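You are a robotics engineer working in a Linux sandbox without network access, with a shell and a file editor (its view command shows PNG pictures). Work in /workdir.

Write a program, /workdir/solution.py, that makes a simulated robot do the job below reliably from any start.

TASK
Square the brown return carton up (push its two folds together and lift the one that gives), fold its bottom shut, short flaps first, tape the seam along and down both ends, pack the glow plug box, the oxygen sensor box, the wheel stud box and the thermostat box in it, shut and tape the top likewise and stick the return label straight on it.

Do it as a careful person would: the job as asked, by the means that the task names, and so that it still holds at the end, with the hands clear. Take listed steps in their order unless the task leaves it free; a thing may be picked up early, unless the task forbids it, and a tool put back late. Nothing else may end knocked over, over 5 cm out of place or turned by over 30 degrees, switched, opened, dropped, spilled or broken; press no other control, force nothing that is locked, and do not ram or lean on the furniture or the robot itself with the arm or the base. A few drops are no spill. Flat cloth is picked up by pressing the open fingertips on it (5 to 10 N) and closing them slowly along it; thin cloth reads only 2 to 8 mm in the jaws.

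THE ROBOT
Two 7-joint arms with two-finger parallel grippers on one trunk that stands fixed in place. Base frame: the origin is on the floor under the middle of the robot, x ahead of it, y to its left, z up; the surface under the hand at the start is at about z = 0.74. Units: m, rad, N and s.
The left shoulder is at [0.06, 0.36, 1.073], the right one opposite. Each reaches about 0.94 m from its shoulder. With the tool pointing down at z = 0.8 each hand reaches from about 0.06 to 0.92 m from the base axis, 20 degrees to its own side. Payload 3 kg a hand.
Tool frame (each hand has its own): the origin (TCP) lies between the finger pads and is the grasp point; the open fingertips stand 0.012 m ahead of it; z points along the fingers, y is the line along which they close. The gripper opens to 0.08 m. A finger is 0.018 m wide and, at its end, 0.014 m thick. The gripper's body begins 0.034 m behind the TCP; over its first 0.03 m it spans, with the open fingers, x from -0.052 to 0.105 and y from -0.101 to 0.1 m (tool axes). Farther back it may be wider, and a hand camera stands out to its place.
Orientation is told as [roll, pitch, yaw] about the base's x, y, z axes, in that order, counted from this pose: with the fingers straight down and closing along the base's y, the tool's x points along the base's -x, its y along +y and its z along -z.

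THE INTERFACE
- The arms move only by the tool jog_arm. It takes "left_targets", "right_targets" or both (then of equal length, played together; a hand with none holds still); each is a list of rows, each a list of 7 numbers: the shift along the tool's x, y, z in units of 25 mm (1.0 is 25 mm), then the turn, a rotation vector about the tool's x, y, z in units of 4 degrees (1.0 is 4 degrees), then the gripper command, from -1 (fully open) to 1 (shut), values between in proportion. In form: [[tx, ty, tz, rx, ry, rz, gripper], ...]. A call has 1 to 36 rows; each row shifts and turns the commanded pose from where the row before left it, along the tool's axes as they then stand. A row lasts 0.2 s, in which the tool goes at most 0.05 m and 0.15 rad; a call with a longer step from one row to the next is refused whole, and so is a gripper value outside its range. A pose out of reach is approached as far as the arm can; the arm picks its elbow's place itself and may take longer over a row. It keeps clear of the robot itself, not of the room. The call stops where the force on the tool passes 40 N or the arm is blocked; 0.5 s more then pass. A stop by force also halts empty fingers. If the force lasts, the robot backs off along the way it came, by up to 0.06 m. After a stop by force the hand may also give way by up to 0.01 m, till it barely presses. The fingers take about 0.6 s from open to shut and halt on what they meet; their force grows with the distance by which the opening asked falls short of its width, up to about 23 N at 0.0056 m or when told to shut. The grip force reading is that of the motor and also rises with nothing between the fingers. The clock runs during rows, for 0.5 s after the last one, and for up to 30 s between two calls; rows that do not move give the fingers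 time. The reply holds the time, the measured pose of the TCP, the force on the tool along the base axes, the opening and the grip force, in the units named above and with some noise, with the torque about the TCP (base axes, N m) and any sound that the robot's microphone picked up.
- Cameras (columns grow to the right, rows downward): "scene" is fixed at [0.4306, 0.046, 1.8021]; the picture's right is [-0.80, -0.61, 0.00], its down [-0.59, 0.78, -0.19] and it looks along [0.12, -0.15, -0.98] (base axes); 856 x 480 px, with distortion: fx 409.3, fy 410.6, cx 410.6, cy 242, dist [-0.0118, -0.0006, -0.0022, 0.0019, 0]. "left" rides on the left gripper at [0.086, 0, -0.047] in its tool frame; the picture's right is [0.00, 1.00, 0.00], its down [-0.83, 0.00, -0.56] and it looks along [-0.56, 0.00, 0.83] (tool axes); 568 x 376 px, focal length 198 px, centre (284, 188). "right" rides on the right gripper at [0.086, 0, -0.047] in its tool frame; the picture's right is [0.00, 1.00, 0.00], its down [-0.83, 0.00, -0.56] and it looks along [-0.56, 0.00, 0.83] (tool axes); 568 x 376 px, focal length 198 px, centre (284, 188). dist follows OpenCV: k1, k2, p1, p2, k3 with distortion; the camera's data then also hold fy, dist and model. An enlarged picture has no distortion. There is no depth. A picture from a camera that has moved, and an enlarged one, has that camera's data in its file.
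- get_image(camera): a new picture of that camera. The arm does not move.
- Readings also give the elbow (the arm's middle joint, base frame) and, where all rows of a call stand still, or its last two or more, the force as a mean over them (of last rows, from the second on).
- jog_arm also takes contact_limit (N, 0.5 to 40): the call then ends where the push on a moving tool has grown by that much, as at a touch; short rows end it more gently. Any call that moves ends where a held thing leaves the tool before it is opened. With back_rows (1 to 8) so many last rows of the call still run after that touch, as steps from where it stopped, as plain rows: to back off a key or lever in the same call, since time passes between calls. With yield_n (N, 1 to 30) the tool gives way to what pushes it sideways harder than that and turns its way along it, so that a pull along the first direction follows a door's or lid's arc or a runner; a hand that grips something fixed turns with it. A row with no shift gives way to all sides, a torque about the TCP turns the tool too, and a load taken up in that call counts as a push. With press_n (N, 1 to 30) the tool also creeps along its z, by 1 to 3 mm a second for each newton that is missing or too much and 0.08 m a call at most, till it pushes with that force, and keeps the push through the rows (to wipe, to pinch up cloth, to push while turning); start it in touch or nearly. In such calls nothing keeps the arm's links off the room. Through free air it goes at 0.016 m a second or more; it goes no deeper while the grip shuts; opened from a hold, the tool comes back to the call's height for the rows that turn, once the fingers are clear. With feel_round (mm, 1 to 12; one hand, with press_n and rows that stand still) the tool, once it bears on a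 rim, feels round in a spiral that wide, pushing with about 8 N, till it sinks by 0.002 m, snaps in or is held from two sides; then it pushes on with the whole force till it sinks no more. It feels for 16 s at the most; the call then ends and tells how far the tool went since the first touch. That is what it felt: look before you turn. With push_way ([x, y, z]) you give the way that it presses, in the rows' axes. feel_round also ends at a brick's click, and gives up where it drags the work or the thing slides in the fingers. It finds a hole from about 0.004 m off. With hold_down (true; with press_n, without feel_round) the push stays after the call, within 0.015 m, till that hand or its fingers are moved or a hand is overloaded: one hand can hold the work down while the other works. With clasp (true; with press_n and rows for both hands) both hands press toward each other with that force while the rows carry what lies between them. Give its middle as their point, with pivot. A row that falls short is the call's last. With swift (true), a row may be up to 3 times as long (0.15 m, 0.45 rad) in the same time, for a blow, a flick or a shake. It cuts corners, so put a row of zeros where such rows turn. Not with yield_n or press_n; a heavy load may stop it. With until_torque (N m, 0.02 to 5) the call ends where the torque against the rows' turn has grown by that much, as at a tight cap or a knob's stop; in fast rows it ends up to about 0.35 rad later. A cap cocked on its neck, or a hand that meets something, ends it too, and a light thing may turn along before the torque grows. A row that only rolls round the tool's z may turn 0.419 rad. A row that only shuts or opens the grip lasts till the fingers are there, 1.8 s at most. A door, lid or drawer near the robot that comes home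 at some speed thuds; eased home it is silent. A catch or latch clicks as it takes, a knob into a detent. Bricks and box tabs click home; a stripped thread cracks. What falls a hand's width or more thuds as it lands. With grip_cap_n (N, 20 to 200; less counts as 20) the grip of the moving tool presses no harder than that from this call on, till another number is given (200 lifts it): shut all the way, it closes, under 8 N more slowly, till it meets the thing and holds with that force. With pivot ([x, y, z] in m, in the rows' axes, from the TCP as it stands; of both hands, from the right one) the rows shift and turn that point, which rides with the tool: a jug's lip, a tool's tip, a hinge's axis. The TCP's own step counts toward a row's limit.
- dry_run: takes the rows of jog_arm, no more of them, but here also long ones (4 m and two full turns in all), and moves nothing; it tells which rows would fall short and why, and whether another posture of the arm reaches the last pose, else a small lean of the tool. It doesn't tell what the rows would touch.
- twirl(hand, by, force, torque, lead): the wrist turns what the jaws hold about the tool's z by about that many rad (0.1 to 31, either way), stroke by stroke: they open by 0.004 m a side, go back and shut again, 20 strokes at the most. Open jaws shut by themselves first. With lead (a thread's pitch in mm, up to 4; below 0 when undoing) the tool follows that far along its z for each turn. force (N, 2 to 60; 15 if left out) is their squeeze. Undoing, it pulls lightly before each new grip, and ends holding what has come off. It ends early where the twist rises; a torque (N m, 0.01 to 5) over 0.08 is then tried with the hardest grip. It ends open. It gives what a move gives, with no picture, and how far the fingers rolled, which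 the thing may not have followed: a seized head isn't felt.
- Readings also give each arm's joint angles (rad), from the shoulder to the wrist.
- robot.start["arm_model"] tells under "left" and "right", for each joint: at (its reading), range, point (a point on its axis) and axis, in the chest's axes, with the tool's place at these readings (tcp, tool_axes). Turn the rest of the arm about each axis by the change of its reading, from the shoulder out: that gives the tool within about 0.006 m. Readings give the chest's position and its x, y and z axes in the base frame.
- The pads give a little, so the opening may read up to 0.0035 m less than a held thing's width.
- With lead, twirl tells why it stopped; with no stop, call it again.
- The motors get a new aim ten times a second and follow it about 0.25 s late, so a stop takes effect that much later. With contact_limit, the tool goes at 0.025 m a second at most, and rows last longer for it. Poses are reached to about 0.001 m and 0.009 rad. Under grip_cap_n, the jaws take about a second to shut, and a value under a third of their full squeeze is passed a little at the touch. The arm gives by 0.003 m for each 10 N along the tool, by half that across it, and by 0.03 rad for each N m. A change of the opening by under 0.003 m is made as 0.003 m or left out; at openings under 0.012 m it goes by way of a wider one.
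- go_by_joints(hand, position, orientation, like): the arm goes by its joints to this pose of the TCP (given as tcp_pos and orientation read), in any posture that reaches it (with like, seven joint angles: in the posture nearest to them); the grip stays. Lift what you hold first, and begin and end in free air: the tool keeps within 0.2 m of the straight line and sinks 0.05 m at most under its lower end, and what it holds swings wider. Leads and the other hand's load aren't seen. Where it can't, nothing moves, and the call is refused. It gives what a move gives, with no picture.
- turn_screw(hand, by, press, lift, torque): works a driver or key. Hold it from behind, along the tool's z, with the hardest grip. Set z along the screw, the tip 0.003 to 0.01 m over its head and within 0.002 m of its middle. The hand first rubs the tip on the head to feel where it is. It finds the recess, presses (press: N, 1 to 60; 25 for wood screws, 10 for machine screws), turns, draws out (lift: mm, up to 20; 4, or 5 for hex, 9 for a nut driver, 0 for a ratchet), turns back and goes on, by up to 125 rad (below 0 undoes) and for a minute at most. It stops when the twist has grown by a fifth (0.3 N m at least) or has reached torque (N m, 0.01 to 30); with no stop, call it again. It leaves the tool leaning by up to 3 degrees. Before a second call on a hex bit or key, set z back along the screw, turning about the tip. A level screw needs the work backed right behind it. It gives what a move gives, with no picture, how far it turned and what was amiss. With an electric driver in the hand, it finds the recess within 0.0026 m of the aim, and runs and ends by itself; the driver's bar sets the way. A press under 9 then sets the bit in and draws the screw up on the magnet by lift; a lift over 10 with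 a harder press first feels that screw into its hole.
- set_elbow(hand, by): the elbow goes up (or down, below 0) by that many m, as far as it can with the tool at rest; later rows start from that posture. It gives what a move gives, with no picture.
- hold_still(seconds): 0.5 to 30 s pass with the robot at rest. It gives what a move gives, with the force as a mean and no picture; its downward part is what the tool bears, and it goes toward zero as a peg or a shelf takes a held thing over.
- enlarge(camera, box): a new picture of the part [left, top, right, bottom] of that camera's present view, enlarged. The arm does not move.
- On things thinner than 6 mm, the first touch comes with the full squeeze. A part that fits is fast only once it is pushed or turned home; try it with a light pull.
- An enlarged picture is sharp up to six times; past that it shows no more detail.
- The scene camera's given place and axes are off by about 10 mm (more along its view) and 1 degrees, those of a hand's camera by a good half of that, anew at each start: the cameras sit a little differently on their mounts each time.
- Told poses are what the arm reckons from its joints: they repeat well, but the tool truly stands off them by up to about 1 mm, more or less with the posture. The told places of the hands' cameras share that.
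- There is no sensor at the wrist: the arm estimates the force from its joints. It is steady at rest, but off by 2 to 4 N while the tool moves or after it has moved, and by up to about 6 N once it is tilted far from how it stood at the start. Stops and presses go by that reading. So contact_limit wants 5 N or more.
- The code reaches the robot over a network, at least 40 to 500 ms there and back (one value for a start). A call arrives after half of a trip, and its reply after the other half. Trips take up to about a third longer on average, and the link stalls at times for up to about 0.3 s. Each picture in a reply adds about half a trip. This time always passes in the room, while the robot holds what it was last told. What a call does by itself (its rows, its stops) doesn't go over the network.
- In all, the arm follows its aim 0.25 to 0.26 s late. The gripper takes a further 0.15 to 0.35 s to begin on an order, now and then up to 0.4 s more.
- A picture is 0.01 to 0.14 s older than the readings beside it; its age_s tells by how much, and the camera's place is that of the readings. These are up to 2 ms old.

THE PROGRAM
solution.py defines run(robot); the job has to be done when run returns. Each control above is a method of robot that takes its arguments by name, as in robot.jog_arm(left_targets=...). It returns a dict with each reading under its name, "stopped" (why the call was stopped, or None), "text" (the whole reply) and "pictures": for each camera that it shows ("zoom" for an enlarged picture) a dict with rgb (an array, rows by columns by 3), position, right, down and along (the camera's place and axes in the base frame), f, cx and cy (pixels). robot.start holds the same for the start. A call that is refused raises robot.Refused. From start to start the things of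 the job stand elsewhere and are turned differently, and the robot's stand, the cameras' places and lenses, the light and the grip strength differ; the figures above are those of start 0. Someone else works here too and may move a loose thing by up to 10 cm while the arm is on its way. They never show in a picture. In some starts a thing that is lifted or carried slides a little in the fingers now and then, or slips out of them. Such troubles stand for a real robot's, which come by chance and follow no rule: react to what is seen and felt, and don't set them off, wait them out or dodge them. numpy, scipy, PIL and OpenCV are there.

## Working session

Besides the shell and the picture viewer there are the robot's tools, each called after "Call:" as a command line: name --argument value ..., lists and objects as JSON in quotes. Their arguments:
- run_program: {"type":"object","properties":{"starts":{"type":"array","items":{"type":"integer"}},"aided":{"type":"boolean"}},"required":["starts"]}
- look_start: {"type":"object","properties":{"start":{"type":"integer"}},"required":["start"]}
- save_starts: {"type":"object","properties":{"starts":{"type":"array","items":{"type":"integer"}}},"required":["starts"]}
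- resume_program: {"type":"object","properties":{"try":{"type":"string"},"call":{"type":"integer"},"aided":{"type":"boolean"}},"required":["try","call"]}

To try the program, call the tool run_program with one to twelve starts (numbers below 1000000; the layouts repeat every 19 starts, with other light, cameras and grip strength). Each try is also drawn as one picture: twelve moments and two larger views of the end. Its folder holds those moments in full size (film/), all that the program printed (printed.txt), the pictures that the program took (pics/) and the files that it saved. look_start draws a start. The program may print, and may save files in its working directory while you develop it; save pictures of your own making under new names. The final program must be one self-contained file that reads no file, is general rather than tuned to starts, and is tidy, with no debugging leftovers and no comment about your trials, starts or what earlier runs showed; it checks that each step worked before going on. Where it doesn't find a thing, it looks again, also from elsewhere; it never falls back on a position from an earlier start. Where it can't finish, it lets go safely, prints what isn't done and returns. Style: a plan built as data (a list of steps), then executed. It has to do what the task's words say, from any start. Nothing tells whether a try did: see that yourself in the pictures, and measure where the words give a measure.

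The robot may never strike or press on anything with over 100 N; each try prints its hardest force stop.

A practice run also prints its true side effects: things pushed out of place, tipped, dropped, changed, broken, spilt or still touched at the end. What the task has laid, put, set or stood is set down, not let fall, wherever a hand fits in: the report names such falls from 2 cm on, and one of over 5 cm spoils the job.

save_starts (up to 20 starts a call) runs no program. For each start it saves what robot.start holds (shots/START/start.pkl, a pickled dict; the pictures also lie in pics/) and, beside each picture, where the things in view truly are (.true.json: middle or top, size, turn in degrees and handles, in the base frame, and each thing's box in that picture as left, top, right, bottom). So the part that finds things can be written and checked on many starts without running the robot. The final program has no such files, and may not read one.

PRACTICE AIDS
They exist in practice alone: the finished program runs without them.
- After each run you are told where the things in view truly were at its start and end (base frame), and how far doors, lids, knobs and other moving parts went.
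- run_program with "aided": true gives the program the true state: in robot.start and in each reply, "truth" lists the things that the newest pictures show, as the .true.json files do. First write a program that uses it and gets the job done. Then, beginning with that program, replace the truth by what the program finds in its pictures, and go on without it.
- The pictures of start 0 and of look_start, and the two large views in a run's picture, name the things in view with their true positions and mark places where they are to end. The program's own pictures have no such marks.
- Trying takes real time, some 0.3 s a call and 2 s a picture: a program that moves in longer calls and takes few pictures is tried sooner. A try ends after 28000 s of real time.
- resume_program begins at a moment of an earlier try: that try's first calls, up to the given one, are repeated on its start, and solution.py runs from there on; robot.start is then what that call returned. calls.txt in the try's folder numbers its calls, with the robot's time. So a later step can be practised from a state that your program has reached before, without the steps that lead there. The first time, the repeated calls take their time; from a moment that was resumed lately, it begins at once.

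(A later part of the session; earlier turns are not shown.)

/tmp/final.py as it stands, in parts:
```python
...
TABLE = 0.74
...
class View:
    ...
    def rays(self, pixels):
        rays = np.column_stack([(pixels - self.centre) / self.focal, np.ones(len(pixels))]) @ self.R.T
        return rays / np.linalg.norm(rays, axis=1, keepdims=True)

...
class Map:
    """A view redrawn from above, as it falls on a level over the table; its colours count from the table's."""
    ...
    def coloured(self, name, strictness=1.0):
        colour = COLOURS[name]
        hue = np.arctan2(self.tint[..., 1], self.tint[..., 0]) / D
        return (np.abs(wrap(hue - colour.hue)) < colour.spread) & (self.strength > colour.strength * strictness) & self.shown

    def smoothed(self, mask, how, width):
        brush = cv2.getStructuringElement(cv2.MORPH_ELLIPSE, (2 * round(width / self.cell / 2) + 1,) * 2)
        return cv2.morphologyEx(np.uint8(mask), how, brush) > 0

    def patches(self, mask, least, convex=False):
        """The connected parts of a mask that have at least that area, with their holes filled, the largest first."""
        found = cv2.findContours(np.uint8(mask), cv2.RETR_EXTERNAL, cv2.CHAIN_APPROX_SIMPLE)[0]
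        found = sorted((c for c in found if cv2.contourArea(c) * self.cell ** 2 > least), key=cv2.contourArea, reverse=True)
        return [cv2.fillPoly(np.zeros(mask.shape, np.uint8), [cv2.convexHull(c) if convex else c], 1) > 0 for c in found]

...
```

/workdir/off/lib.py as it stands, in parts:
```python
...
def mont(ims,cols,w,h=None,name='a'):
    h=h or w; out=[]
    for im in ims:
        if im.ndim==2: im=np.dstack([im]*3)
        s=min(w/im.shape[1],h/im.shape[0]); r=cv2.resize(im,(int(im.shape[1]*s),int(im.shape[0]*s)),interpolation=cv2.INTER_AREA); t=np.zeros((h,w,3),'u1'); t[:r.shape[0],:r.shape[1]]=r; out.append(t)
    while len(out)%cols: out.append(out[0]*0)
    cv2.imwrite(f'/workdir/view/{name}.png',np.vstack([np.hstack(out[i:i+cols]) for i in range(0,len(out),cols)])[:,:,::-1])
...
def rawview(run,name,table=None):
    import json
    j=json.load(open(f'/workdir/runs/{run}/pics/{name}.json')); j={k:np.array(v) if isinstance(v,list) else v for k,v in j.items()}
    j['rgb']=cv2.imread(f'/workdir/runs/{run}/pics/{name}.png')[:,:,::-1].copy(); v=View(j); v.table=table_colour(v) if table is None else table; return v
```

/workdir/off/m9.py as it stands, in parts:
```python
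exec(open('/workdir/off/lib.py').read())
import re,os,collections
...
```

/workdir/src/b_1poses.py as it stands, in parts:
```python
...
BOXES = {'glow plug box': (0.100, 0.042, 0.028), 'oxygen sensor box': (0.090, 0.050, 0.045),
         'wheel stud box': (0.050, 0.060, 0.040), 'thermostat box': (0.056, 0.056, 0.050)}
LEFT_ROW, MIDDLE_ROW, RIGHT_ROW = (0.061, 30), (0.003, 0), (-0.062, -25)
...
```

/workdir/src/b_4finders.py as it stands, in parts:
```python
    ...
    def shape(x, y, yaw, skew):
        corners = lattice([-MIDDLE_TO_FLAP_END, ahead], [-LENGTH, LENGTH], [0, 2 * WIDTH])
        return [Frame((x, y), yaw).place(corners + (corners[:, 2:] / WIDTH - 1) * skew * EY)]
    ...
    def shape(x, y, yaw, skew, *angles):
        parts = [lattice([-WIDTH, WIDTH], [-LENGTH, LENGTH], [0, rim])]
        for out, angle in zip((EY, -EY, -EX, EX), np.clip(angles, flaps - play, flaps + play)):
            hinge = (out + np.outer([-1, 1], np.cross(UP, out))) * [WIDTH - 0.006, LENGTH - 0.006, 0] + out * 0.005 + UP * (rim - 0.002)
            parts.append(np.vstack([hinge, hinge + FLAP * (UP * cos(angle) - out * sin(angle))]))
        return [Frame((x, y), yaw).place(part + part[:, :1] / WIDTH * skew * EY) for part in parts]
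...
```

View /tmp/end.png

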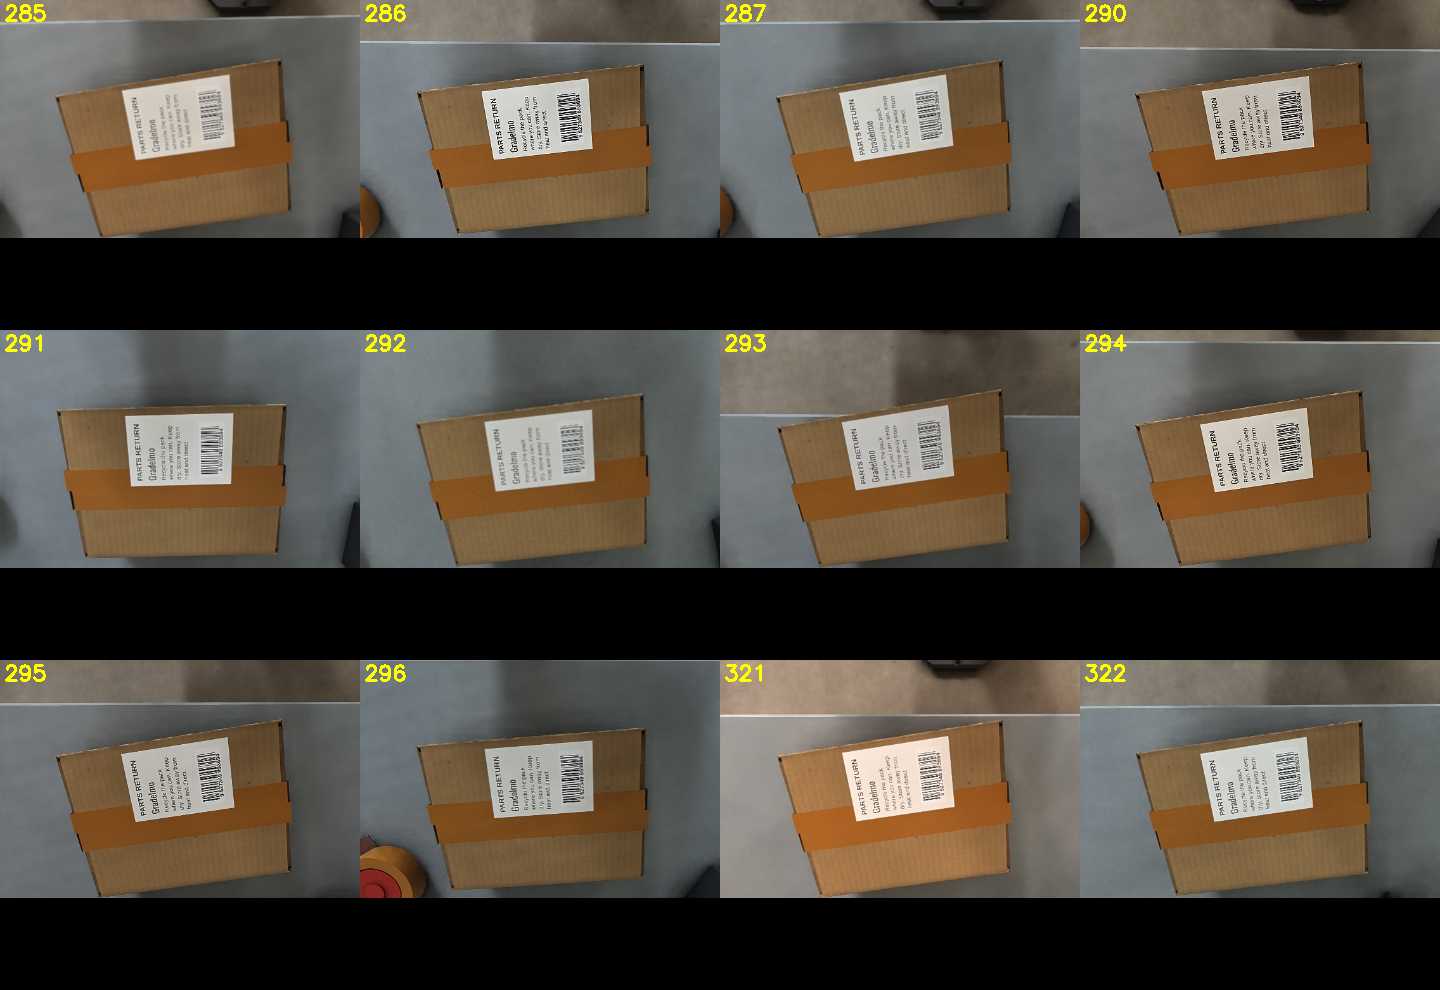

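```bash
cd /workdir && cat dev/END; cat > dev/MID <<'E'
#!/usr/bin/env python3
# MID run: per start, the overview pictures with the bottom taped and with the carton packed
import sys; exec(open('/workdir/off/lib.py').read())
ims=[]
for d in sorted(glob.glob(f'/workdir/runs/{sys.argv[1]}_start*')):
    R=d.split('/')[-1]; N=sorted((f.split('/')[-1][:-4] for f in glob.glob(d+'/pics/*_right.png')),key=lambda s:int(s.split('_')[0])); t=rawview(R,N[5]).table
    rows=[]
    for n in N[6:]:
        v=rawview(R,n,t)
        if v.eye[2]<TABLE+0.5: continue
        ch=Map(v,(0.58,-0.2),0.15,0.22,0.002); P=ch.patches(ch.smoothed(ch.coloured('tape'),cv2.MORPH_OPEN,0.02),0.007)
        rows.append((n,bool(P) and np.ptp(ch.points[P[0]][:,1])>0.19,v))
    k=[i for i,r in enumerate(rows) if r[1]]
    if not k: continue
    top=next((b for a,b in zip(k,k[1:]) if b-a>6),k[-1])
    def yellow(v): ch=Map(v,(0.58,-0.2),0.05,0.13,0.002); return ch.coloured('thermostat box').sum()
    packed=next((i for i in range(k[0]+4,top) if yellow(rows[i][2])>150),top-4)
    for i in (k[0],packed):
        im=rows[i][2].rgb[50:235,170:400].copy(); cv2.putText(im,R[9:],(3,14),0,0.5,(255,255,0),1); ims.append(im)
mont(ims,6,266,214)
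E
chmod +x dev/MID; dev/MID 114
```

```text
#!/usr/bin/env python3
"""END run -> /tmp/end.png: last zoom of each try"""
import sys,glob,re,cv2,numpy as np
tiles=[]
for d in sorted(glob.glob(f'/workdir/runs/{sys.argv[1]}_start*')):
    z=sorted(glob.glob(d+'/pics/*_zoom.png'),key=lambda f:int(re.search(r'/(\d+)_zoom',f).group(1)))[-1]
    im=cv2.imread(z); h,w=im.shape[:2]; im=cv2.resize(im,(360,int(360*h/w))); t=np.zeros((330,360,3),np.uint8); t[:min(330,im.shape[0])]=im[:330]
    cv2.putText(t,d.split('start')[-1],(4,20),0,0.7,(0,255,255),2); tiles.append(t)
while len(tiles)%4: tiles.append(tiles[0]*0)
cv2.imwrite('/tmp/end.png',np.vstack([np.hstack(tiles[i:i+4]) for i in range(0,len(tiles),4)]))
```

View /workdir/view/a.png

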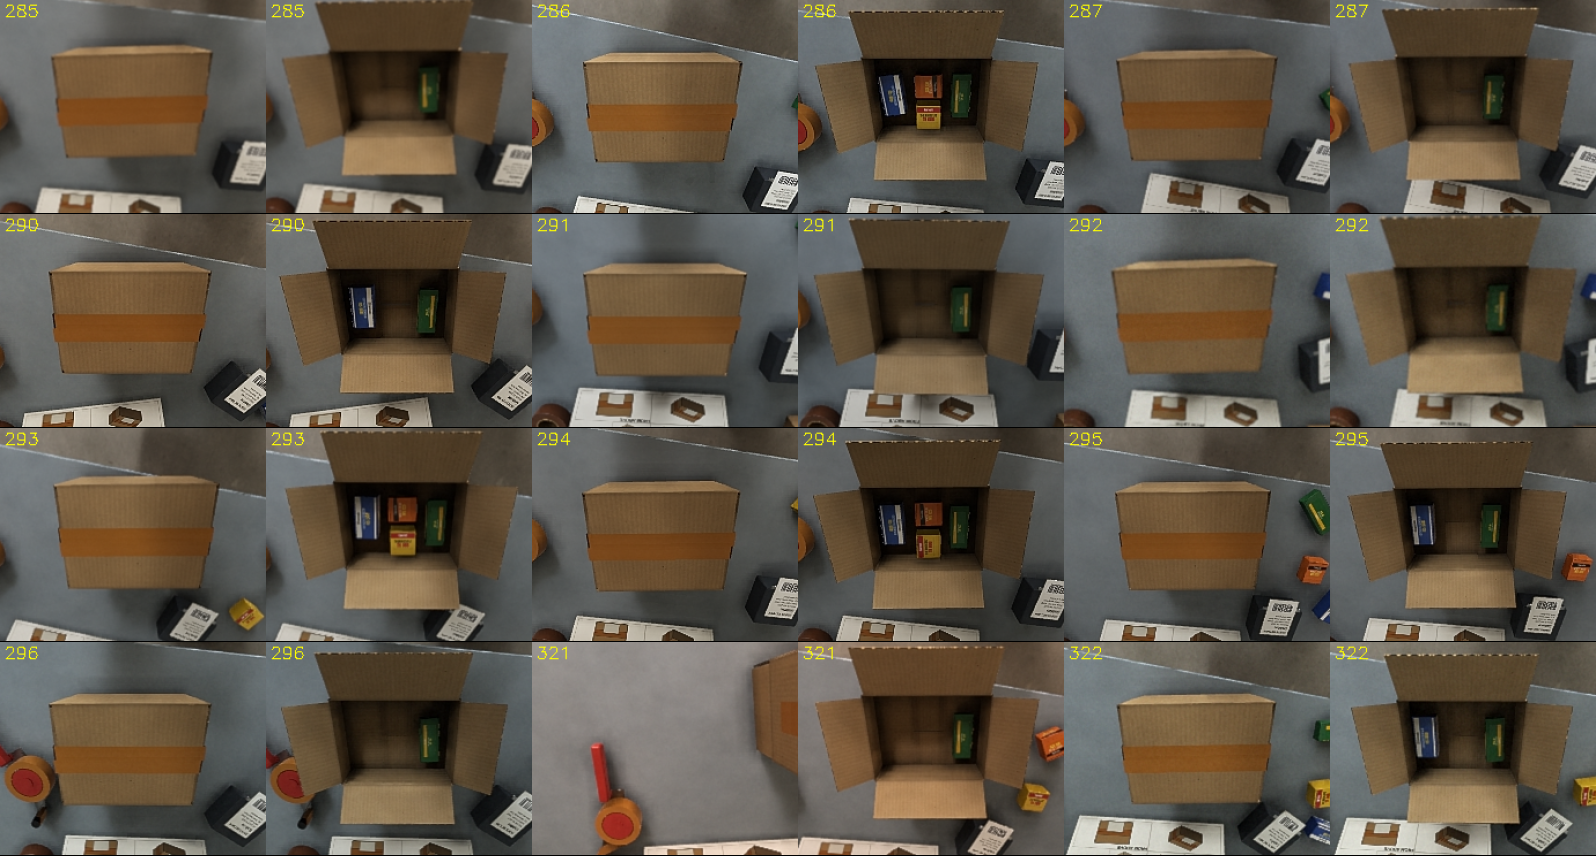

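```bash
cd /workdir && cat > dev/MID <<'E'
#!/usr/bin/env python3
# MID run: per start, the overview picture with the carton packed
import sys; exec(open('/workdir/off/lib.py').read())
ims=[]
for d in sorted(glob.glob(f'/workdir/runs/{sys.argv[1]}_start*')):
    R=d.split('/')[-1]; N=sorted((f.split('/')[-1][:-4] for f in glob.glob(d+'/pics/*_right.png')),key=lambda s:int(s.split('_')[0])); t=rawview(R,N[5]).table
    rows=[]
    for n in N[8:]:
        v=rawview(R,n,t)
        if v.eye[2]<TABLE+0.5: continue
        r=v.rays(np.array([[284,140.]]))[0]; ch=Map(v,v.eye+r*(TABLE+0.05-v.eye[2])/r[2],0.05,0.12,0.002)
        rows.append((min(ch.smoothed(ch.coloured(b),cv2.MORPH_OPEN,0.006).sum() for b in BOXES),ch.smoothed(ch.coloured('tape'),cv2.MORPH_OPEN,0.03).any(axis=0).mean(),v))
    pick=[max(rows,key=lambda r:r[0])]+[next(r for r in rows if r[1]>0.95)]*(R[9:] in sys.argv[2:])
    for r in pick:
        im=r[2].rgb[50:235,170:400].copy(); cv2.putText(im,R[9:],(3,14),0,0.5,(255,255,0),1); ims.append(im)
mont(ims,5,266,214)
E
dev/MID 114 321; python3 - <<'E'
import glob,re,cv2,numpy as np
T=[]
for s in (293,285,296):
    z=sorted(glob.glob(f'/workdir/runs/114_start{s}/pics/*_zoom.png'),key=lambda f:int(re.search(r'/(\d+)_zoom',f).group(1)))[-1]
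    im=cv2.imread(z); h,w=im.shape[:2]; T.append(cv2.resize(im[int(h*.22):int(h*.8),int(w*.28):int(w*.72)],(500,440),interpolation=cv2.INTER_CUBIC))
cv2.imwrite('/workdir/view/b.png',np.hstack(T))
E
grep -n "LABEL_SPOT =" src/*.py
```

```text
src/b_1poses.py:29:LABEL_SPOT = (-0.043, 0.006, -90)
```

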